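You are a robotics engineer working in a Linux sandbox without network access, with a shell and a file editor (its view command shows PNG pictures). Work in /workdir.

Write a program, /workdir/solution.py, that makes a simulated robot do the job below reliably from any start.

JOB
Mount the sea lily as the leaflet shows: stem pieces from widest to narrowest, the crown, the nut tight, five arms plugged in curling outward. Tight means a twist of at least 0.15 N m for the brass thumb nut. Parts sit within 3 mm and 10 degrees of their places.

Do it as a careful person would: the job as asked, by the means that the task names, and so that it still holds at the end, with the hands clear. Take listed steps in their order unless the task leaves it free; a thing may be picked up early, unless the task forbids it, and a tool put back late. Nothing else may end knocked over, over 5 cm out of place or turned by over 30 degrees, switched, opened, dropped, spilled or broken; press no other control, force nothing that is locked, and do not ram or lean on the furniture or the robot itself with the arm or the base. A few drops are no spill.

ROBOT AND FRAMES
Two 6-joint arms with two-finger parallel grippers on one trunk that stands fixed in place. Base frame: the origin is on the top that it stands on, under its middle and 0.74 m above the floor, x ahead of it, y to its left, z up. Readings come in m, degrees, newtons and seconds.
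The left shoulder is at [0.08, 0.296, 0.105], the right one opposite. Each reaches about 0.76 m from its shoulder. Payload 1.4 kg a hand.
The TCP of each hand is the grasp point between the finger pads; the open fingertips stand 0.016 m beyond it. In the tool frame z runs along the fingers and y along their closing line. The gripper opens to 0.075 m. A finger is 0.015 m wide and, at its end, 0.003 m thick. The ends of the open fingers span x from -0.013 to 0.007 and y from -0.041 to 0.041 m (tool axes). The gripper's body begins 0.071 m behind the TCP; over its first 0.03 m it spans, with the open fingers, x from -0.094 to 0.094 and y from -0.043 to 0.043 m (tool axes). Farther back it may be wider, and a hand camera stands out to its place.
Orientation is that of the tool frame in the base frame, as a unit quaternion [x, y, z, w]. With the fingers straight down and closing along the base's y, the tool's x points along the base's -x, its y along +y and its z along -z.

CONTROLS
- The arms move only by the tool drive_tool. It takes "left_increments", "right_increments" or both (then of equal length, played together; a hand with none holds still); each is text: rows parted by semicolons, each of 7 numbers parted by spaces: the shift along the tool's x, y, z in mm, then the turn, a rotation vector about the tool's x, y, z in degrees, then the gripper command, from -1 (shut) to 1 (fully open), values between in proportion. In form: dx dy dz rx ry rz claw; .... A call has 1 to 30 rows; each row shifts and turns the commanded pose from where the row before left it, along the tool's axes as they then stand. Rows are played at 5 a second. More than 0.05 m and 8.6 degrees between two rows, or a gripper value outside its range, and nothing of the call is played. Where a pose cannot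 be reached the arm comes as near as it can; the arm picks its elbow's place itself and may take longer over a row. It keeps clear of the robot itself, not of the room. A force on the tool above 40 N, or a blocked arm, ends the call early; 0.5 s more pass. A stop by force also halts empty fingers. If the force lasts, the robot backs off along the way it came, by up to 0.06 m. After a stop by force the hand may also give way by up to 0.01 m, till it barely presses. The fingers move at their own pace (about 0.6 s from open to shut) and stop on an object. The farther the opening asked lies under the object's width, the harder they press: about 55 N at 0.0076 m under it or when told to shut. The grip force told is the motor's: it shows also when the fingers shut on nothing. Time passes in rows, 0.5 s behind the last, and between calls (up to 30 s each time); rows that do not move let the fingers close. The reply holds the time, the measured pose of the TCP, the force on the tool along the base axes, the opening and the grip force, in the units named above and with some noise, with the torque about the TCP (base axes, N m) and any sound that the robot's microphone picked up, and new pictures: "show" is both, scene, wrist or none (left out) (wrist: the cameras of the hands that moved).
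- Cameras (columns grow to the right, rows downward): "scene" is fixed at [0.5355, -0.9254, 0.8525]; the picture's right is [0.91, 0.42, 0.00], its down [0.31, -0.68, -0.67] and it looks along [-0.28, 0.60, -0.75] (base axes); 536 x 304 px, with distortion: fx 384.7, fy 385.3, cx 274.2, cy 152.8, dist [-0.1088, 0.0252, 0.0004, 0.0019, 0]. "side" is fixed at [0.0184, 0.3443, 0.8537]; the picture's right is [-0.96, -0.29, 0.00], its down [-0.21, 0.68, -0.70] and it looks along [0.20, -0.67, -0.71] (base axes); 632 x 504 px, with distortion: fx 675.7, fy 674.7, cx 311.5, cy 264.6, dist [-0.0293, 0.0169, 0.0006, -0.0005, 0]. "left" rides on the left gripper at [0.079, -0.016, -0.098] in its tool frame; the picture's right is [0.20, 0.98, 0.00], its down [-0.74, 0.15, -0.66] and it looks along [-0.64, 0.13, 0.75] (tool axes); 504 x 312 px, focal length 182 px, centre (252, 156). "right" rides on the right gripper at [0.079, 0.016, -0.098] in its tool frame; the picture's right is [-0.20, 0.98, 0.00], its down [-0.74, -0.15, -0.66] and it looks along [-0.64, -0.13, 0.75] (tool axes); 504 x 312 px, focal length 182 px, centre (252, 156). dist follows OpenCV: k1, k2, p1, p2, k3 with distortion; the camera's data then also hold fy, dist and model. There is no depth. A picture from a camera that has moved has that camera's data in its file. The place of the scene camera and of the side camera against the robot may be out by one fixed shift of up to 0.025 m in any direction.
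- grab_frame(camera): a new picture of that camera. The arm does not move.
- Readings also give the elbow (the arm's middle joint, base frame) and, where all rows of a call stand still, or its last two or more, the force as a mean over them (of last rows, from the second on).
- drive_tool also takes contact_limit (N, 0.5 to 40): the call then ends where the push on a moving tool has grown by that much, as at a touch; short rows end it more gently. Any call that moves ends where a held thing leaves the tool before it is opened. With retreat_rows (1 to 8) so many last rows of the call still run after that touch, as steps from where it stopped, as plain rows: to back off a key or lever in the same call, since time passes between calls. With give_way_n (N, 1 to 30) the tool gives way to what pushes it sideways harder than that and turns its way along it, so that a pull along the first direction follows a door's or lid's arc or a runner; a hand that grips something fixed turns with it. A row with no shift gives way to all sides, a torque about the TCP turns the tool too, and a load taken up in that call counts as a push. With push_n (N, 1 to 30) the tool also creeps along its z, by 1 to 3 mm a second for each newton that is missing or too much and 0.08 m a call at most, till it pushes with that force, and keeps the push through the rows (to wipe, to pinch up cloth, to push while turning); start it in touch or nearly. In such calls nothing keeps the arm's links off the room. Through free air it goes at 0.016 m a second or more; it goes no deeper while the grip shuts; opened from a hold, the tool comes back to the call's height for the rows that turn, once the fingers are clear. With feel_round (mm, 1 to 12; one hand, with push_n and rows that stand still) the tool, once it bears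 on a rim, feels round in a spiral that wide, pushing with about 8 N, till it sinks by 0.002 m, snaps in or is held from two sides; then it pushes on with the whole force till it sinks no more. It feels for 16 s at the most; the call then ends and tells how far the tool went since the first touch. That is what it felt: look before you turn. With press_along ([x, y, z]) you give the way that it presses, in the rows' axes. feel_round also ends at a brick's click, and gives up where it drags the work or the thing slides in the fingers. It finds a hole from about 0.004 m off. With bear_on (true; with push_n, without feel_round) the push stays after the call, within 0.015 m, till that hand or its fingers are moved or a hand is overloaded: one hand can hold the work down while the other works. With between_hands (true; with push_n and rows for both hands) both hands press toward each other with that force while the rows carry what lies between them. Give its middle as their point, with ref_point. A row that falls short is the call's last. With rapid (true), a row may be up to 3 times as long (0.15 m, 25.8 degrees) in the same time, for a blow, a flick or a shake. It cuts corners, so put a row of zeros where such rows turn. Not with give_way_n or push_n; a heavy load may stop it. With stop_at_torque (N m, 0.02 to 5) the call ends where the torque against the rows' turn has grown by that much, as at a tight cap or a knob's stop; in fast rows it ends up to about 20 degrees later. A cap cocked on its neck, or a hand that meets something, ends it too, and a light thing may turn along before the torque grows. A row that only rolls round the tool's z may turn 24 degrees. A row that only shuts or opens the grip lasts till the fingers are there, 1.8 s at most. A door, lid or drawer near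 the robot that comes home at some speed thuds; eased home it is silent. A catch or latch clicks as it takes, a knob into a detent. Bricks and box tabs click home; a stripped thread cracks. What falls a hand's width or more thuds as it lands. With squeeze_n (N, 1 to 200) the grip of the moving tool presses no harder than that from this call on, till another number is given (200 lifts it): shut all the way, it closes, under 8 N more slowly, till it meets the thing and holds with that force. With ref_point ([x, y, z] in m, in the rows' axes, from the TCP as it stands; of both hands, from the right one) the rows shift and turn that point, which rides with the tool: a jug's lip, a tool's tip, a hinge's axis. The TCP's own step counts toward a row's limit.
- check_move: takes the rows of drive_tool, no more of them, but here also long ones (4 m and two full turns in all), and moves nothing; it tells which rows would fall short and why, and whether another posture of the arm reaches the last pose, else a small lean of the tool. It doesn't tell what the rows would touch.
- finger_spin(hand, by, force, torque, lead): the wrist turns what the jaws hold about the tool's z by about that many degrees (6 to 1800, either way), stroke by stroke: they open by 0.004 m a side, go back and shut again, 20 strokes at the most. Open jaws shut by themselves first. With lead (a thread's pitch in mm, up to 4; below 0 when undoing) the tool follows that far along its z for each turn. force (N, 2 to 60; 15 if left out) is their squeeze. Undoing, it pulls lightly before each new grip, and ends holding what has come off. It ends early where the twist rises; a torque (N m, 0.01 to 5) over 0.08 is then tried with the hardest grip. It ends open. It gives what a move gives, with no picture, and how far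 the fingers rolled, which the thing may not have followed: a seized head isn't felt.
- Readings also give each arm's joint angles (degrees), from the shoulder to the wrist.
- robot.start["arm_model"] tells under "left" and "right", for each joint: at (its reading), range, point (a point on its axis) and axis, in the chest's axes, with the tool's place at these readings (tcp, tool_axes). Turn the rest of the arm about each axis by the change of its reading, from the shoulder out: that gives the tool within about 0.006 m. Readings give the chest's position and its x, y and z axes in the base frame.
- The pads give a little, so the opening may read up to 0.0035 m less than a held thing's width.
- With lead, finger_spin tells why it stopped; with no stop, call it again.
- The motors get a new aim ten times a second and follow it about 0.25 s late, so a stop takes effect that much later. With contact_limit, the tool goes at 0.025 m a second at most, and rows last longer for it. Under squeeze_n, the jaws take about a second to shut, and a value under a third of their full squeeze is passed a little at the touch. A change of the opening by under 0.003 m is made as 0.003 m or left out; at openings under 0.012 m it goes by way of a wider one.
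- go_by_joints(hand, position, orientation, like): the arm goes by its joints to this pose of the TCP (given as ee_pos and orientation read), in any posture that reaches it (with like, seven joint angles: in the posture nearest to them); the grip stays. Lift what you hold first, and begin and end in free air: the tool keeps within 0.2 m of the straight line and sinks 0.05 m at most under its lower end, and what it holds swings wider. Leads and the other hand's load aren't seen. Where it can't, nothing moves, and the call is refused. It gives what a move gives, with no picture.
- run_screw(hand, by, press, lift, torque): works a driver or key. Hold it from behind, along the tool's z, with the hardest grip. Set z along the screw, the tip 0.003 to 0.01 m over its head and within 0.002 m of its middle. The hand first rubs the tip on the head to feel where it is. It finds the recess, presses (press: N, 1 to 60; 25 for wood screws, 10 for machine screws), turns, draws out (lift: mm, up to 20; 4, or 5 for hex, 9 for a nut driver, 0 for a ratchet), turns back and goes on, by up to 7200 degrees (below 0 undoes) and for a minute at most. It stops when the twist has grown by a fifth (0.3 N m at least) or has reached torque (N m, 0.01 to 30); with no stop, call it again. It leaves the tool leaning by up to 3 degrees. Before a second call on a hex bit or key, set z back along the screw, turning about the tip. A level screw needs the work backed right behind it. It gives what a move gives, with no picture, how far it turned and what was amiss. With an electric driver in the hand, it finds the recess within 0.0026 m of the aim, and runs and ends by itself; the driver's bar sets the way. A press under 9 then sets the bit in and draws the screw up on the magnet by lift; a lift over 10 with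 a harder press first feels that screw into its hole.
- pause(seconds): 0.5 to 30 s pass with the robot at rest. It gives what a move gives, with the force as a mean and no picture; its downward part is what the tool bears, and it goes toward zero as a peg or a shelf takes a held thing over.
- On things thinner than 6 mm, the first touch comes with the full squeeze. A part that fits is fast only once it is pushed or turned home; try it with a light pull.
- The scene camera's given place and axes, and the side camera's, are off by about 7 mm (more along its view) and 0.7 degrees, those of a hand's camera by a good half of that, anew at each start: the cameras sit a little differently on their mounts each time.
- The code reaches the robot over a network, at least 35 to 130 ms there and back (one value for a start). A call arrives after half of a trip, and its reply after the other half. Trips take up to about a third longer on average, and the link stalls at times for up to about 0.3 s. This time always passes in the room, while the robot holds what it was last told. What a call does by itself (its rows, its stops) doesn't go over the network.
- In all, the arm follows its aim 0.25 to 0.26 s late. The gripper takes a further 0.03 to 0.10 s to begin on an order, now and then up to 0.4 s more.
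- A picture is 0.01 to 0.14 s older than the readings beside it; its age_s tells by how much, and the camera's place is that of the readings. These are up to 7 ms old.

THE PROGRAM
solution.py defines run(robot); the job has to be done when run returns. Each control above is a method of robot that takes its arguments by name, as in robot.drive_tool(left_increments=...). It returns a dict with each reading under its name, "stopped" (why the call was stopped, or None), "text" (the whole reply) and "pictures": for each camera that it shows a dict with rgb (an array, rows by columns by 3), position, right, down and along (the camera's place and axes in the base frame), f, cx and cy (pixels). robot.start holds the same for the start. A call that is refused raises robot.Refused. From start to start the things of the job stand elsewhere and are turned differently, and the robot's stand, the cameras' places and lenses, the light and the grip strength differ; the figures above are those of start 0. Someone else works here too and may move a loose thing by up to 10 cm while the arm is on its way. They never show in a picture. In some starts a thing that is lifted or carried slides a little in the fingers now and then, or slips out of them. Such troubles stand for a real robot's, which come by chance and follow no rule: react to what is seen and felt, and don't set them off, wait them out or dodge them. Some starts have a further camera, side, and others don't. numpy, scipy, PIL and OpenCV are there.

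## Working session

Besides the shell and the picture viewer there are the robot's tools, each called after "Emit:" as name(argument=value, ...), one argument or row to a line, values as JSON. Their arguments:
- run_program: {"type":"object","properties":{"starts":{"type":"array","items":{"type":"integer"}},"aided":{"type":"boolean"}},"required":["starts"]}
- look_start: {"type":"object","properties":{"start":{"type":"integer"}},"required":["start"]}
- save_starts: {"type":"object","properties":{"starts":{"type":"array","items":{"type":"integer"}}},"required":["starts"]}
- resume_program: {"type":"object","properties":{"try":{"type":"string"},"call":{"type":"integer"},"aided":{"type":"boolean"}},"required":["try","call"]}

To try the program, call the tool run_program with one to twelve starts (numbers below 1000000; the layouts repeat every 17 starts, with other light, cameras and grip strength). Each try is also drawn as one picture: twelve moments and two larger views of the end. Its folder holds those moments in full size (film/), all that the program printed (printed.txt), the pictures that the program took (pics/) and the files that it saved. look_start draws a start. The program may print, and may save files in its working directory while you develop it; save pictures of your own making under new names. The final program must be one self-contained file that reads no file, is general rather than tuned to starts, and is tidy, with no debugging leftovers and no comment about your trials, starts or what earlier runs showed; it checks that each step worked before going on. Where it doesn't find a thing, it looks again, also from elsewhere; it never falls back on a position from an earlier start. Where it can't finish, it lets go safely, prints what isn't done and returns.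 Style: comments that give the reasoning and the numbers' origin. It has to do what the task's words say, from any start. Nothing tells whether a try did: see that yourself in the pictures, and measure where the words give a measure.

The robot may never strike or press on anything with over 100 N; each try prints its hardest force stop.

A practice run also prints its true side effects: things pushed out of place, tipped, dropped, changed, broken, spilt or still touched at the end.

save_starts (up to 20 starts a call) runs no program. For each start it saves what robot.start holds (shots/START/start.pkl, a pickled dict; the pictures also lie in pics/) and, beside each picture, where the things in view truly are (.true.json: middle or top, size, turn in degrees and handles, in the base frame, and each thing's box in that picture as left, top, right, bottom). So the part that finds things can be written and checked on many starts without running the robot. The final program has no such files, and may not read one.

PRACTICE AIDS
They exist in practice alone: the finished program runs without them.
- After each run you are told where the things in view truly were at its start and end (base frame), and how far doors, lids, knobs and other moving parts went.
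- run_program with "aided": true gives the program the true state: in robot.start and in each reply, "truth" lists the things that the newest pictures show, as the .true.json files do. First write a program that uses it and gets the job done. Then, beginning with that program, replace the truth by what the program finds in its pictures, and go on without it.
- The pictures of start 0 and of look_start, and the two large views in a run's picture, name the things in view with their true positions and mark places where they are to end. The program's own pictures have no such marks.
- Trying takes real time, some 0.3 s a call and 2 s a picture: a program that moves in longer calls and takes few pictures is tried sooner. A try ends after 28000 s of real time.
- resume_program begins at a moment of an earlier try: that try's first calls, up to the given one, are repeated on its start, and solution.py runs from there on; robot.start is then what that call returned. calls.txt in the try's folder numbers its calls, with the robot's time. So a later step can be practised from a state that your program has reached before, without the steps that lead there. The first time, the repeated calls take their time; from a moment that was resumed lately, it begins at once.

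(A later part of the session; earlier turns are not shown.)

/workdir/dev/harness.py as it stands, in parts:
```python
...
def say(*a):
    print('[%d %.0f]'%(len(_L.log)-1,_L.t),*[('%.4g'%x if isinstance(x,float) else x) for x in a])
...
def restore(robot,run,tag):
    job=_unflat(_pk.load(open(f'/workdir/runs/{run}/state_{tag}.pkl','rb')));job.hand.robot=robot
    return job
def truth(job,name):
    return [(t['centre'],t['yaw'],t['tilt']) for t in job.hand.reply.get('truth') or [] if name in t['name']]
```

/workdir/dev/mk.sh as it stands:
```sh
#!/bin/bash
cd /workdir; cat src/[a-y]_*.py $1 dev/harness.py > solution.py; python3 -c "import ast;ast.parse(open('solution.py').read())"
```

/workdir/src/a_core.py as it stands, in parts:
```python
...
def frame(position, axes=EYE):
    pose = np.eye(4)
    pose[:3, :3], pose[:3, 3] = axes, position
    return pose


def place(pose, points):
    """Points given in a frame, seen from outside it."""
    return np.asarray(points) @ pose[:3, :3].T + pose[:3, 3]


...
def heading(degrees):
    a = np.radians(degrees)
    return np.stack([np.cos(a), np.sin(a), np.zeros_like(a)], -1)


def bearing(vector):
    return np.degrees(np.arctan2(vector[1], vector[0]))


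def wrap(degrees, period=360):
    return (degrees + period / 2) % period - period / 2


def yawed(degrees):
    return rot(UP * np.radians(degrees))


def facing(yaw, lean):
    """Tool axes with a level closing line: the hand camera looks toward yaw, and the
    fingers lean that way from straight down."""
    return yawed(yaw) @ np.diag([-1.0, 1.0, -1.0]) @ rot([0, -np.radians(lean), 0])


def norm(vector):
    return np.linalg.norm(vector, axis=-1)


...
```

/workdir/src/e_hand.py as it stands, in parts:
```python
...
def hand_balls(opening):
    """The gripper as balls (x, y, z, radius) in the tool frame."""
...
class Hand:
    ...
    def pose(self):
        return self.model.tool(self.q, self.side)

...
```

Emit:
resume_program(
  try="019_start0",
  call=392,
  aided=true,
)

```text
start 0: the program ran to its end; ended at 825 s after 15 calls; force stops 0; side effects: none; picture: runs/020_start0/film.png
truly, at the start (base frame, m): sea lily base middle [0.33, -0.26, 0.088], turned -54.0 degrees; widest stem piece middle [0.163, -0.26, 0.01], turned -56.0 degrees; wide stem piece middle [0.236, -0.085, 0.01], turned -50.0 degrees; middling stem piece middle [0.102, -0.186, 0.01], turned -78.0 degrees; narrow stem piece middle [0.153, -0.389, 0.01], turned -59.0 degrees; narrowest stem piece middle [0.283, -0.115, 0.01], turned -17.0 degrees; sea lily crown middle [0.317, -0.536, 0.015], turned -9.0 degrees; feathery arm middle [0.468, -0.415, 0.056], turned 67.0 degrees; feathery arm middle [0.5, -0.428, 0.056], turned 67.0 degrees; feathery arm middle [0.531, -0.442, 0.056], turned 67.0 degrees; feathery arm middle [0.562, -0.455, 0.056], turned 67.0 degrees; feathery arm middle [0.594, -0.468, 0.056], turned 67.0 degrees; brass thumb nut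 middle [0.239, -0.422, 0.006], turned -122.0 degrees; arm holder middle [0.524, -0.459, 0.011], turned -23.0 degrees
truly, at the end (base frame, m): sea lily base middle [0.33, -0.261, 0.088], turned -55.0 degrees; widest stem piece middle [0.328, -0.263, 0.046], turned -28.0 degrees; wide stem piece middle [0.328, -0.264, 0.066], turned -99.0 degrees; middling stem piece middle [0.328, -0.264, 0.086], turned -100.0 degrees; narrow stem piece middle [0.328, -0.263, 0.106], turned 31.0 degrees; narrowest stem piece middle [0.328, -0.262, 0.126], turned -113.0 degrees; sea lily crown middle [0.328, -0.263, 0.151], turned -27.0 degrees; feathery arm middle [0.356, -0.291, 0.201], turned -45.0 degrees; feathery arm middle [0.499, -0.428, 0.056], turned 67.0 degrees; feathery arm middle [0.531, -0.441, 0.056], turned 67.0 degrees; feathery arm middle [0.562, -0.455, 0.056], turned 67.0 degrees; feathery arm middle [0.593, -0.468, 0.056], turned 67.0 degrees; brass thumb nut middle [0.328, -0.263, 0.172], turned -99.0 degrees; sea lily leaflet middle [0.595, -0.152, 0.133], turned -52.0 degrees; arm holder middle [0.523, -0.458, 0.011], turned -23.0 degrees
[6 808] [[([0.331, -0.26, 0.088], -54.0, 0)], [([0.328, -0.262, 0.046], -27.0, 0)], [([0.328, -0.262, 0.126], -49.0, 0)], [([0.329, -0.263, 0.151], 43.0, 0)], [([0.328, -0.262, 0.172], -95.0, 0)], [([0.365, -0.246, 0.201], 25.0, 2)]]
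[7 811] 0.0574 [[([0.331, -0.26, 0.088], -54.0, 0)], [([0.328, -0.262, 0.046], -27.0, 0)], [([0.328, -0.262, 0.126], -49.0, 0)], [([0.329, -0.262, 0.151], 43.0, 0)], [([0.328, -0.262, 0.172], -95.0, 0)], [([0.365, -0.246, 0.201], 25.0, 2)]]
[7 811] saved rim
[8 812] 35 35.27 [-0.41 -3.61  0.81] [-0.1, 0.02, 0.09] [[([0.331, -0.26, 0.088], -54.0, 0)], [([0.328, -0.262, 0.046], -28.0, 0)], [([0.328, -0.262, 0.126], -53.0, 0)], [([0.329, -0.262, 0.151], 38.0, 0)], [([0.328, -0.262, 0.172], -95.0, 0)], [([0.366, -0.249, 0.201], 20.0, 2)]]
[9 814] 30 30.05 [ 0.17 -2.4   0.89] [-0.1, 0.07, 0.08] [[([0.331, -0.26, 0.088], -54.0, 0)], [([0.328, -0.262, 0.046], -28.0, 0)], [([0.328, -0.262, 0.126], -58.0, 0)], [([0.329, -0.262, 0.151], 33.0, 0)], [([0.328, -0.262, 0.172], -95.0, 0)], [([0.367, -0.252, 0.201], 15.0, 2)]]
[10 816] 20 19.79 [ 0.25 -3.82  0.21] [0.03, 0.0, 0.1] [[([0.331, -0.26, 0.088], -54.0, 0)], [([0.328, -0.262, 0.046], -28.0, 0)], [([0.328, -0.262, 0.126], -68.0, 0)], [([0.329, -0.262, 0.151], 23.0, 0)], [([0.328, -0.262, 0.172], -97.0, 0)], [([0.369, -0.259, 0.201], 5.0, 2)]]
[11 817] 10 9.97 [-0.97 -3.51  0.32] [0.05, -0.19, 0.08] [[([0.331, -0.26, 0.088], -54.0, 0)], [([0.328, -0.262, 0.046], -28.0, 0)], [([0.329, -0.262, 0.126], -77.0, 0)], [([0.329, -0.262, 0.151], 13.0, 0)], [([0.328, -0.262, 0.172], -98.0, 0)], [([0.369, -0.266, 0.201], -5.0, 2)]]
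[12 820] -10 -9.863 [ 2.66 -2.88 -2.09] [-0.11, -0.01, -0.01] [[([0.33, -0.261, 0.088], -55.0, 0)], [([0.328, -0.263, 0.046], -28.0, 0)], [([0.328, -0.262, 0.126], -95.0, 0)], [([0.328, -0.263, 0.151], -7.0, 0)], [([0.328, -0.263, 0.172], -98.0, 0)], [([0.364, -0.28, 0.201], -25.0, 2)]]
[13 822] -30 -30.53 [-2.35 -2.41 -2.06] [0.05, -0.07, 0.05] [[([0.33, -0.261, 0.088], -55.0, 0)], [([0.328, -0.263, 0.046], -28.0, 0)], [([0.328, -0.262, 0.126], -113.0, 0)], [([0.328, -0.263, 0.151], -27.0, 0)], [([0.328, -0.263, 0.172], -99.0, 0)], [([0.356, -0.291, 0.201], -45.0, 2)]]
[15 825] [[([0.33, -0.261, 0.088], -55.0, 0)], [([0.328, -0.263, 0.046], -28.0, 0)], [([0.328, -0.262, 0.126], -113.0, 0)], [([0.328, -0.263, 0.151], -27.0, 0)], [([0.328, -0.263, 0.172], -99.0, 0)], [([0.356, -0.291, 0.201], -45.0, 2)]]
```

```bash
cd /workdir && cat > dev/x5.py <<'E'

def run(robot):
    job=restore(robot,'015_start0','tight');hand=job.hand
    axes=hand.pose[:3,:3];y0=bearing(hand.pose[:3,1]);P=hand.pose
    def yaw(): return wrap(bearing(hand.pose[:3,1])-y0)
    def at(y): return frame(job.rod,yawed(y))@frame(-job.rod)@P
    hand.aim=hand.q
    for i in range(1,17):
        hand.line(at(-5*i),0.001,onward=True,look=True,shake=0.5)
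        say('%.1f'%yaw(),hand.width,hand.reply['right_wrist_torque'],truth(job,'nut')[0][1],truth(job,'crown')[0][1],truth(job,'base')[0][1])
E
dev/mk.sh dev/x5.py
cat > dev/v8.py <<'E'
exec(open('/workdir/dev/off.py').read())
line=np.array([(0,0,4.3),(0.45,10,4),(1.3,20,3.7),(2.4,30,3.5),(4.1,40,3.3),(7.2,50,3.1),(12.9,60,3),(21.5,70,2.7),(33,78,2.5),(38,81,2)])
fe=np.array([(-1,30,3.5),(0,40,4),(2,50,4),(7,62,4),(15,74,4),(26,81,4)])
def dense(a): return np.vstack([np.linspace(p,q,3)[:-1] for p,q in zip(a,a[1:])]+[a[-1:]])
for nm,B in(('stalk',dense(line)),('feathers',np.vstack([dense(line),dense(fe)]))):
    B=B/1000;A=np.c_[B[:,0]+0.035*B[:,1],0*B[:,0],B[:,1],B[:,2]]
    def arm(s): return np.c_[place(frame(0.02125*heading(s),yawed(s)),A[:,:3]),A[:,3]]
    def cl(P,op,O):
        b=hand_balls(op);w=place(P,b[:,:3]);return (norm(w[:,None]-O[:,:3])-b[:,3:]-O[:,3]).min()*1000
    print(nm)
    for n,S in((1,[-72]),(2,[-72,-144]),(4,[-72,-144,144,72])):
        O=np.vstack([arm(s) for s in S])
        for h in(20,30,40,48):
            u=np.interp(h/1000,A[:19,2],A[:19,0])
            print(n,h,[round(cl(frame([0.02125+u,0,h/1000],facing(0,l)),0.016,O)) for l in(15,20,25,30,35,40,45,50,60)],'own',[round(cl(frame([0.02125+u,0,h/1000],facing(0,l)),0.075,arm(0))) for l in(15,25,35,45)])
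    print('rim')
    for l in(75,80,85,90):
        print(l,[round(min(cl(frame([-back*np.sin(np.radians(l)),0,z+back*np.cos(np.radians(l))],facing(0,l)),op,np.vstack([arm(s+72*k) for k in range(5)])) for s in range(0,72,6))) for z in (-0.013,-0.02) for back in(0.004,0.008) for op in (0.058,0.075)])
E
python3 dev/v8.py
```

```text
stalk
1 20 [3, 2, 1, 1, 1, 0, 1, 1, 2] own [22, 31, 34, 34]
1 30 [8, 7, 5, 4, 4, 3, 4, 3, 4] own [31, 34, 34, 34]
1 40 [13, 11, 10, 10, 9, 8, 8, 7, 6] own [34, 34, 34, 34]
1 48 [17, 16, 15, 14, 13, 12, 11, 11, 9] own [34, 34, 34, 34]
2 20 [3, 2, 1, 1, 1, 0, -4, -11, -12] own [22, 31, 34, 34]
2 30 [8, 7, 5, 4, 4, 3, 4, -2, -14] own [31, 34, 34, 34]
2 40 [13, 11, 10, 10, 9, 8, 8, 7, -7] own [34, 34, 34, 34]
2 48 [17, 16, 15, 14, 13, 12, 11, 11, 1] own [34, 34, 34, 34]
4 20 [3, 2, 1, 1, 1, 0, -4, -11, -12] own [22, 31, 34, 34]
4 30 [8, 7, 5, 4, 4, 3, 4, -2, -14] own [31, 34, 34, 34]
4 40 [13, 11, 10, 10, 9, 8, 8, 7, -7] own [34, 34, 34, 34]
4 48 [17, 16, 15, 14, 13, 12, 11, 11, 1] own [34, 34, 34, 34]
rim
75 [-8, -8, -5, -5, -11, -11, -8, -8]
80 [-4, -4, 0, 0, -2, -2, 1, 1]
85 [4, 5, 4, 9, 4, 8, 5, 11]
90 [4, 12, 4, 12, 5, 13, 5, 13]
feathers
1 20 [-2, -4, -5, -5, -4, -4, -4, -3, -3] own [16, 25, 33, 34]
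1 30 [2, 1, 0, -1, -2, -2, -2, -2, -1] own [26, 33, 34, 34]
1 40 [7, 6, 4, 3, 2, 2, 1, 1, 1] own [34, 34, 34, 34]
1 48 [12, 10, 9, 8, 7, 5, 4, 4, 3] own [34, 34, 34, 34]
2 20 [-2, -4, -5, -5, -4, -4, -11, -17, -15] own [16, 25, 33, 34]
2 30 [2, 1, 0, -1, -2, -2, -2, -10, -14] own [26, 33, 34, 34]
2 40 [7, 6, 4, 3, 2, 2, 1, 1, -11] own [34, 34, 34, 34]
2 48 [12, 10, 9, 8, 7, 5, 4, 4, -4] own [34, 34, 34, 34]
4 20 [-2, -4, -5, -5, -4, -4, -11, -17, -15] own [16, 25, 33, 34]
4 30 [2, 1, 0, -1, -2, -2, -2, -10, -14] own [26, 33, 34, 34]
4 40 [7, 6, 4, 3, 2, 2, 1, 1, -11] own [34, 34, 34, 34]
4 48 [12, 10, 9, 8, 7, 5, 4, 4, -4] own [34, 34, 34, 34]
rim
75 [-8, -8, -5, -5, -11, -11, -8, -8]
80 [-4, -4, 0, 0, -2, -2, 1, 1]
85 [4, 5, 4, 9, 4, 8, 5, 11]
90 [4, 12, 4, 12, 5, 13, 5, 13]
```

Emit:
resume_program(
  try="015_start0",
  call=345,
  aided=true,
)

```text
start 0: the program ran to its end; ended at 724 s after 16 calls; force stops 0; side effects: lily nut is still touched; picture: runs/021_start0/film.png
truly, at the start (base frame, m): sea lily base middle [0.33, -0.26, 0.088], turned -54.0 degrees; widest stem piece middle [0.163, -0.26, 0.01], turned -56.0 degrees; wide stem piece middle [0.236, -0.085, 0.01], turned -50.0 degrees; middling stem piece middle [0.102, -0.186, 0.01], turned -78.0 degrees; narrow stem piece middle [0.153, -0.389, 0.01], turned -59.0 degrees; narrowest stem piece middle [0.283, -0.115, 0.01], turned -17.0 degrees; sea lily crown middle [0.317, -0.536, 0.015], turned -9.0 degrees; feathery arm middle [0.468, -0.415, 0.056], turned 67.0 degrees; feathery arm middle [0.5, -0.428, 0.056], turned 67.0 degrees; feathery arm middle [0.531, -0.442, 0.056], turned 67.0 degrees; feathery arm middle [0.562, -0.455, 0.056], turned 67.0 degrees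; feathery arm middle [0.594, -0.468, 0.056], turned 67.0 degrees; brass thumb nut middle [0.239, -0.422, 0.006], turned -122.0 degrees; arm holder middle [0.524, -0.459, 0.011], turned -23.0 degrees
truly, at the end (base frame, m): sea lily base middle [0.33, -0.26, 0.088], turned -54.0 degrees; widest stem piece middle [0.328, -0.262, 0.046], turned -28.0 degrees; wide stem piece middle [0.329, -0.263, 0.066], turned -99.0 degrees; middling stem piece middle [0.328, -0.263, 0.086], turned -100.0 degrees; narrow stem piece middle [0.329, -0.262, 0.106], turned 33.0 degrees; narrowest stem piece middle [0.328, -0.262, 0.126], turned -50.0 degrees; sea lily crown middle [0.329, -0.262, 0.151], turned 43.0 degrees; feathery arm middle [0.468, -0.415, 0.056], turned 67.0 degrees; feathery arm middle [0.5, -0.428, 0.056], turned 67.0 degrees; feathery arm middle [0.531, -0.442, 0.056], turned 67.0 degrees; feathery arm middle [0.562, -0.455, 0.056], turned 67.0 degrees; feathery arm middle [0.594, -0.468, 0.056], turned 67.0 degrees; brass thumb nut middle [0.328, -0.262, 0.172], turned -118.0 degrees; sea lily leaflet middle [0.595, -0.152, 0.133], turned -52.0 degrees; arm holder middle [0.524, -0.459, 0.011], turned -23.0 degrees
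[1 690] -2.9 0.0227 [0.05, 0.07, 0.18] -97 43 -54
[2 692] -8.0 0.0227 [0.08, 0.11, 0.16] -97 43 -54
[3 695] -13.1 0.022 [0.2, 0.25, 0.14] -97 43 -54
[4 697] -17.6 0.022 [0.07, 0.1, 0.21] -98 43 -54
[5 699] -22.1 0.022 [0.04, 0.14, 0.28] -102 43 -54
[6 701] -26.9 0.022 [0.12, 0.09, 0.35] -107 43 -54
[7 704] -31.5 0.022 [0.08, 0.11, 0.39] -110 43 -54
[8 706] -36.4 0.0224 [0.09, 0.14, 0.45] -113 43 -54
[9 708] -41.2 0.0224 [0.24, 0.1, 0.42] -116 43 -54
[10 710] -47.1 0.0227 [0.08, 0.15, 0.34] -116 43 -54
[11 713] -52.2 0.0227 [0.08, 0.02, 0.19] -117 43 -54
[12 715] -58.3 0.0224 [0.01, 0.02, 0.09] -117 43 -54
[13 717] -63.4 0.022 [0.22, 0.07, 0.09] -117 43 -54
[14 719] -67.1 0.022 [0.09, -0.08, 0.33] -117 43 -54
[15 722] -71.0 0.0224 [-0.05, 0.02, 0.43] -117 43 -54
[16 724] -76.5 0.0227 [-0.02, -0.01, 0.4] -118 43 -54
```

```bash
cd /workdir && wc -l src/*.py && cat src/a_core.py src/b_view.py
```

```text
  208 src/a_core.py
  200 src/b_view.py
  165 src/c_find.py
   95 src/d_shapes.py
  258 src/e_hand.py
  228 src/f_job.py
 1154 total
from collections import namedtuple
from functools import lru_cache

import cv2
import numpy as np
from scipy.linalg import block_diag
from scipy.ndimage import gaussian_filter1d
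from scipy.sparse.csgraph import shortest_path
from scipy.spatial.transform import Rotation

UP = np.array([0.0, 0.0, 1.0])
EYE = np.eye(3)


class Trouble(Exception):
    """A step could not be done or did not work."""


# ---------------------------------------------------------------- geometry

def rot(vector):
    return cv2.Rodrigues(np.asarray(vector, float))[0]


def rotvec(matrix):
    return Rotation.from_matrix(matrix).as_rotvec()


def frame(position, axes=EYE):
    pose = np.eye(4)
    pose[:3, :3], pose[:3, 3] = axes, position
    return pose


def place(pose, points):
    """Points given in a frame, seen from outside it."""
    return np.asarray(points) @ pose[:3, :3].T + pose[:3, 3]


def inverse(pose):
    return frame(-pose[:3, :3].T @ pose[:3, 3], pose[:3, :3].T)


def shifted(pose, by):
    return frame(pose[:3, 3] + by, pose[:3, :3])


def gap(a, b):
    """Shift and turn (base axes) that take pose a to pose b."""
    return np.r_[b[:3, 3] - a[:3, 3], rotvec(b[:3, :3] @ a[:3, :3].T)]


def stepped(pose, by):
    return frame(pose[:3, 3] + by[:3], rot(by[3:]) @ pose[:3, :3])


def heading(degrees):
    a = np.radians(degrees)
    return np.stack([np.cos(a), np.sin(a), np.zeros_like(a)], -1)


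def bearing(vector):
    return np.degrees(np.arctan2(vector[1], vector[0]))


def wrap(degrees, period=360):
    return (degrees + period / 2) % period - period / 2


def yawed(degrees):
    return rot(UP * np.radians(degrees))


def facing(yaw, lean):
    """Tool axes with a level closing line: the hand camera looks toward yaw, and the
    fingers lean that way from straight down."""
    return yawed(yaw) @ np.diag([-1.0, 1.0, -1.0]) @ rot([0, -np.radians(lean), 0])


def norm(vector):
    return np.linalg.norm(vector, axis=-1)


# ---------------------------------------------------------------- the arm

class Kinematics:
    """The right arm as the motors see it. Angles are in radians."""
    JOINTS = [0, 1, 3, 4, 5, 6]  # the third reading is a joint that this arm lacks

    def __init__(self, start):
        model, chest = start['arm_model']['right'], np.array(start['chest position'])
        self.zero = np.radians(model['at'])[self.JOINTS]
        self.limits = np.radians(model['range'])[self.JOINTS]
        self.points = np.array(model['point'])[self.JOINTS] + chest
        axes = np.array(model['axis'])[self.JOINTS]
        self.axes = axes / norm(axes)[:, None]
        self.tool = frame(model['tcp'] + chest, Rotation.from_matrix(np.array(model['tool_axes']).T).as_matrix())
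        self.foot = self.points[0] * [1, 1, 0]

    def chain(self, q):
        """The tool's pose, and each joint's axis and point."""
        turn, shift, axes, points = EYE, np.zeros(3), np.zeros((6, 3)), np.zeros((6, 3))
        for k in range(6):
            axes[k], points[k] = turn @ self.axes[k], turn @ self.points[k] + shift
            turn = turn @ rot(self.axes[k] * (q[k] - self.zero[k]))
            shift = points[k] - turn @ self.points[k]
        return frame(shift, turn) @ self.tool, axes, points

    def jacobian(self, q):
        pose, axes, points = self.chain(q)
        return pose, np.vstack([np.cross(axes, pose[:3, 3] - points).T, axes.T])

    def solve(self, pose, near=None):
        """Joint angles for a pose, elbow up, or None. The limits are not looked at."""
        if near is None:
            turn = bearing(pose[:3, 3] - self.foot)
            near = np.radians([turn, 15, 80, 60, 90, wrap(turn - bearing(pose[:3, 1]) + 90)])
        q = np.array(near, float)
        for _ in range(40):
            now, jac = self.jacobian(q)
            error = gap(now, pose)
            if np.abs(error).max() < 1e-5:
                return q
            step = jac.T @ np.linalg.solve(jac @ jac.T + 1e-5 * np.eye(6), error)
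            q += step * min(1, 0.45 / np.abs(step).max())
        return None

    def room(self, q):
        """Degrees left to the nearest joint limit."""
        if q is None:
            return -99
        return np.degrees(np.minimum(q - self.limits[:, 0], self.limits[:, 1] - q).min())


class Model:
    """Where the hand and its camera truly are, given the motors' readings.

    The stand leans, each joint has a false zero, sags under its load and has play, and the
    camera sits a little off its drawn place. All of it is new at each start and is found by
    calibrate(). The figures are the typical value and the spread of each kind of error.
    """
    ZERO, SAG, SLACK, PLAY, STAND, MOUNT = (slice(0, 6), slice(6, 12), slice(12, 18), slice(18, 24),
                                            slice(24, 30), slice(30, 36))
    DEG = np.pi / 180
    TYPICAL = np.r_[np.zeros(6),
                    np.array([0, 0.04, 0.15, 0.35, 1.0, 0.5]) * DEG,
                    np.zeros(6),
                    np.array([-0.12, -0.01, -0.02, 0, -0.05, -0.01]) * DEG,
                    -0.008, 0, 0, 0, -0.85 * DEG, 0,
                    np.zeros(6)]
    SPREAD = np.r_[np.array([0.001, 0.5, 0.4, 2.5, 2.5, 3.5]) * DEG,
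                   np.array([0.001, 0.1, 0.15, 0.4, 1.0, 1.0]) * DEG,
                   np.array([0.001, 0.1, 0.001, 0.3, 0.5, 0.5]) * DEG,
                   np.array([0.04, 0.02, 0.02, 0.02, 0.04, 0.04]) * DEG,
                   1e-5, 1e-5, 0.003, 0.2 * DEG, 0.3 * DEG, 0.001 * DEG,
                   0.005, 0.003, 0.005, [0.25 * DEG] * 3]
    MASSES = np.array([1.4, 1.0, 0.45, 0.4, 0.6])  # kg, upper arm to hand; only their ratios matter

    def __init__(self, start):
        self.arm = Kinematics(start)
        self.drawn_mount = inverse(self.arm.tool) @ camera_pose(start['pictures']['right'])
        self.x = self.TYPICAL.copy()

    def joints(self, reply):
        """Joint angles, finer than their readings: the tool's and the camera's poses tell more digits."""
        q = np.radians(reply['right_joint angles'])[Kinematics.JOINTS]
        pose, jac = self.arm.jacobian(q)
        told = frame(reply['right_ee_pos'], Rotation.from_quat(reply['right_orientation']).as_matrix())
        rows = [(np.eye(6), np.zeros(6), [6e-4] * 6), (jac, gap(pose, told), [1e-4] * 3 + [8e-4] * 3)]
        if 'right' in reply.get('pictures', {}):
            told = camera_pose(reply['pictures']['right']) @ inverse(self.drawn_mount)
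            rows.append((jac, gap(pose, told), [1e-4] * 3 + [1e-4] * 3))
        a = np.vstack([j / np.array(s)[:, None] for j, _, s in rows])
        return q + np.linalg.lstsq(a, np.concatenate([e / s for _, e, s in rows]), rcond=None)[0]

    def errors(self, q, side, x):
        """True minus read joint angles; side tells which way each joint last turned."""
        pose, axes, at = self.arm.chain(q)
        middles = np.array([(at[1] + at[2]) / 2, (at[2] + at[3]) / 2, (at[3] + at[4]) / 2,
                            at[5], at[5] + 0.02 * pose[:3, 2]])
        levers = np.cross(UP, axes)
        carried = np.arange(1, 6)[None] >= np.arange(6)[:, None]
        torque = -9.81 * (carried * self.MASSES * np.einsum('jmk,jk->jm', middles - at[:, None], levers)).sum(1)
        return x[self.ZERO] + x[self.SAG] * torque + x[self.SLACK] * np.tanh(torque / 0.1) + x[self.PLAY] * side

    def stand(self, x):
        at = self.arm.points[0]
        return stepped(frame(at), x[self.STAND]) @ frame(-at)

    def tool(self, q, side=0, x=None):
        x = self.x if x is None else x
        return self.stand(x) @ self.arm.chain(q + self.errors(q, side, x))[0]

    def mount(self, x=None):
        return stepped(self.drawn_mount, (self.x if x is None else x)[self.MOUNT])

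    def readings_for(self, pose, side=0, near=None):
        """The joint readings at which the tool truly has this pose, or None."""
        true = self.arm.solve(inverse(self.stand(self.x)) @ pose, near)
        if true is None:
            return None
        return true - self.errors(true - self.errors(true, side, self.x), side, self.x)


def camera_pose(picture):
    axes = np.array([picture['right'], picture['down'], picture['along']]).T
    return frame(picture['position'], Rotation.from_matrix(axes).as_matrix())


# ---------------------------------------------------------------- pictures

def gripper_mask(shape):
    """False where the hand camera sees its own gripper, wide open."""
    outline = [(203, 133), (220, 233), (257, 253), (320, 250), (297, 117), (313, 117), (420, 217),
               (390, 287), (367, 312), (143, 312), (110, 263), (133, 213)]
    mask = np.ones(shape, np.uint8)
    cv2.fillPoly(mask, [np.array(outline, np.int32)], 0)
    return cv2.erode(mask, np.ones((21, 21), np.uint8)) > 0  # the mount varies by about 10 px


class View:
    """One picture of the right hand's camera and the true pose that it was taken from."""

    def __init__(self, model, reply, side):
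        picture = reply['pictures']['right']
        self.rgb = picture['rgb'].astype(np.float32)
        self.f, self.centre = picture['f'], np.array([picture['cx'], picture['cy']]) - 0.5
        self.q, self.side = model.joints(reply), side.copy()
        self.tool = model.tool(self.q, self.side)
        self.pose = self.tool @ model.mount()
        self.free = gripper_mask(self.rgb.shape[:2])
        self.features, self.matches = None, {}

    @property
    def eye(self):
        return self.pose[:3, 3]

    def pixels(self, points):
        local = (points - self.eye) @ self.pose[:3, :3]
        return local[..., :2] / np.maximum(local[..., 2:], 1e-3) * self.f + self.centre

    def rays(self, pixels):
        flat = (np.asarray(pixels) - self.centre) / self.f
        rays = np.concatenate([flat, np.ones_like(flat[..., :1])], -1) @ self.pose[:3, :3].T
        return rays / norm(rays)[..., None]

    def slide(self, point, z):
        """The point at height z that shows at the same pixel."""
        return self.eye + (point - self.eye) * (z - self.eye[2]) / (point[2] - self.eye[2])

    def sees(self, points, past_gripper=True):
        size = np.array(self.free.shape[::-1])
        at = self.pixels(points)
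        inside = ((at > 2) & (at < size - 3)).all(-1)
        if not past_gripper:
            return inside
        at = np.clip(at, 0, size - 1).astype(int)
        return inside & self.free[at[..., 1], at[..., 0]]

    def colours(self, points, image=None):
        return sample(self.rgb if image is None else image, self.pixels(points))


def sample(image, pixels):
    flat = pixels.reshape(-1, 2).astype(np.float32)
    grid = np.resize(flat, (-(-len(flat) // 1000) * 1000, 2)).reshape(-1, 1000, 2)  # remap wants short rows
    values = cv2.remap(image, grid, None, cv2.INTER_CUBIC, borderMode=cv2.BORDER_REPLICATE)
    return values.reshape(grid.shape[0] * 1000, -1)[:len(flat)].reshape(*pixels.shape[:-1], -1)


def level_grid(middle, half, step, z):
    a = np.arange(-half, half + step / 2, step)
    x, y = np.meshgrid(a + middle[0], a + middle[1], indexing='ij')
    return np.stack([x, y, np.full_like(x, z)], -1)


# ---------------------------------------------------------------- calibration

def find_features(view):
    # The pictures are small, so they are doubled first. SIFT's places are a quarter pixel off.
    grey = cv2.cvtColor(view.rgb, cv2.COLOR_RGB2GRAY).astype(np.uint8)
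    grey = cv2.resize(grey, None, fx=2, fy=2, interpolation=cv2.INTER_CUBIC)
    mask = cv2.resize(view.free.astype(np.uint8), grey.shape[::-1], interpolation=cv2.INTER_NEAREST)
    keys, words = cv2.SIFT_create(1500, contrastThreshold=0.015).detectAndCompute(grey, mask)
    if len(keys) < 2:
        return np.zeros((2, 2)), np.zeros((2, 128), np.float32)
    return (np.array([k.pt for k in keys]) + 0.25) / 2 - 0.5, np.sqrt(words / words.sum(1, keepdims=True))


def match(a, b):
    """Pairs of features that look alike and fit one motion of the camera."""
    likeness = a.features[1] @ b.features[1].T
    best, rows = likeness.argmax(1), np.arange(len(likeness))
    top = likeness[rows, best].copy()
    mutual = likeness.argmax(0)[best] == rows
    likeness[rows, best] = 0
    pairs = np.c_[rows, best][mutual & (1 - top < 0.6 * (1 - likeness.max(1)))]
    if len(pairs) < 12:
        return []
    lens = np.array([[a.f, 0, a.centre[0]], [0, a.f, a.centre[1]], [0, 0, 1]])
    _, good = cv2.findEssentialMat(a.features[0][pairs[:, 0]], b.features[0][pairs[:, 1]], lens,
                                   cv2.RANSAC, 0.999, 0.7)
    return [] if good is None or good.sum() < 12 else pairs[good[:, 0] > 0].tolist()


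def feature_tracks(views):
    """For each spot of the room that shows in three pictures or more, its (picture, pixel) pairs."""
    parent = {}

    def root(node):
        while parent.setdefault(node, node) != node:
            node = parent[node]
        return node

    for i, a in enumerate(views):
        a.features = a.features or find_features(a)
        for j, b in enumerate(views[:i]):
            if b not in a.matches:
                a.matches[b] = match(a, b) if a.pose[:3, 2] @ b.pose[:3, 2] > 0.3 else []
            for m, n in a.matches[b]:
                parent[root((i, m))] = root((j, n))
    groups = {}
    for node in list(parent):
        groups.setdefault(root(node), []).append(node)
    return [[(i, views[i].features[0][k]) for i, k in group] for group in groups.values()
            if len(group) == len({i for i, _ in group}) >= 3]


def triangulate(views, track):
    eyes = np.array([views[i].eye for i, _ in track])
    rays = np.array([views[i].rays(at) for i, at in track])
    across = EYE - rays[:, :, None] * rays[:, None]
    point = np.linalg.solve(across.sum(0) + 1e-9 * EYE, np.einsum('nab,nb->a', across, eyes))
    if ((point - eyes) * rays).sum(1).min() < 0.05 or norm(point) > 6:
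        return eyes[0] + 1.5 * rays[0]
    return point


def calibrate(model, views, marks=(), rounds=20):
    """Bundle adjustment: moves the room's spots, the cameras and the arm's errors until all agree.

    marks are (height, track) of spots whose height over the table is known; they level the frame.
    Returns the spots that are well placed, and the median misfit in pixels.
    """
    tracks = feature_tracks(views) + [track for _, track in marks]
    spots = np.array([triangulate(views, track) for track in tracks])
    n, m, p = len(views), len(spots), len(model.x)
    first = spots.copy()
    hold = np.full((m, 3), 0.25)  # a weak tie keeps far spots from running away
    for k, (height, _) in enumerate(marks, m - len(marks)):
        first[k, 2], hold[k, 2] = height, 1 / 0.0002 ** 2
    cam = np.array([i for track in tracks for i, _ in track])
    spot = np.array([k for k, track in enumerate(tracks) for _ in track])
    seen = np.array([at for track in tracks for _, at in track])
    trust = np.tile([1 / 0.0003 ** 2] * 3 + [1 / np.radians(0.05) ** 2] * 3, n)  # how well the model holds
    f, centre = views[0].f, views[0].centre

    def expected(x):
        mount = model.mount(x)
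        return [model.tool(v.q, v.side, x) @ mount for v in views]

    for turn in range(rounds):
        if turn % 7 == 0:
            now = expected(model.x)
            slope = np.array([np.concatenate([gap(a, b) for a, b in zip(now, expected(model.x + 1e-5 * e))])
                              for e in np.eye(p)]).T / 1e-5
        poses = np.array([v.pose for v in views])
        axes, arm = poses[cam, :3, :3], spots[spot] - poses[cam, :3, 3]
        local = np.einsum('nk,nkl->nl', arm, axes)
        depth = np.maximum(local[:, 2:], 0.02)
        miss = seen - (local[:, :2] / depth * f + centre)
        scale = max(0.4, 10 * 0.75 ** (turn * 20 / rounds))  # outliers are weeded out gradually
        weight = 1 / (1 + (norm(miss) / scale) ** 2) ** (1 if turn < 0.7 * rounds else 2) / 0.3 ** 2
        by_local = np.concatenate([np.eye(2) * (f / depth)[:, None], (-local[:, :2] * f / depth ** 2)[..., None]], 2)
        by_spot = by_local @ axes.transpose(0, 2, 1)
        both = np.concatenate([by_spot, -by_spot, np.cross(by_spot, arm[:, None])], 2)
        hess = np.einsum('n,nab,nac->nbc', weight, both, both)
        grad = np.einsum('n,nab,na->nb', weight, both, miss)
        spot_hess, spot_grad = np.zeros((m, 3, 3)), hold * (first - spots)
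        cam_hess, cam_grad, cross = np.zeros((n, 6, 6)), np.zeros((n, 6)), np.zeros((m, n, 6, 3))
        np.add.at(spot_hess, spot, hess[:, :3, :3])
        np.add.at(spot_grad, spot, grad[:, :3])
        np.add.at(cam_hess, cam, hess[:, 3:, 3:])
        np.add.at(cam_grad, cam, grad[:, 3:])
        np.add.at(cross, (spot, cam), hess[:, 3:, :3])
        damping = hold + (25 / norm(spots - poses[0, :3, 3]) ** 2)[:, None]
        loose = np.linalg.inv(spot_hess + EYE * damping[:, None])
        cross = cross.reshape(m, 6 * n, 3)
        carried = cross @ loose

        # The spots are eliminated; the cameras' poses and the model's numbers remain.
        tie = np.c_[np.eye(6 * n), -slope]
        off = np.concatenate([gap(v.pose, pose) for v, pose in zip(views, expected(model.x))])
        a, b = tie.T @ (trust[:, None] * tie), tie.T @ (trust * off)
        a[:6 * n, :6 * n] += block_diag(*cam_hess) - np.tensordot(carried, cross, ([0, 2], [0, 2]))
        b[:6 * n] += cam_grad.ravel() - np.einsum('mab,mb->a', carried, spot_grad)
        a[6 * n:, 6 * n:] += np.diag(model.SPREAD ** -2)
        b[6 * n:] += (model.TYPICAL - model.x) / model.SPREAD ** 2
        step = np.linalg.solve(a, b)
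        spots += np.einsum('mab,mb->ma', loose, spot_grad - np.einsum('mab,a->mb', cross, step[:6 * n]))
        model.x = model.x + step[6 * n:]
        for view, change in zip(views, step[:6 * n].reshape(n, 6)):
            view.pose = stepped(view.pose, change)
    for view in views:
        view.tool = view.pose @ inverse(model.mount())
    firm = (np.bincount(spot, norm(miss) < 0.7, m) >= 3) & (np.trace(loose, axis1=1, axis2=2) < 0.004 ** 2)
    return spots[firm], np.median(norm(miss))
```

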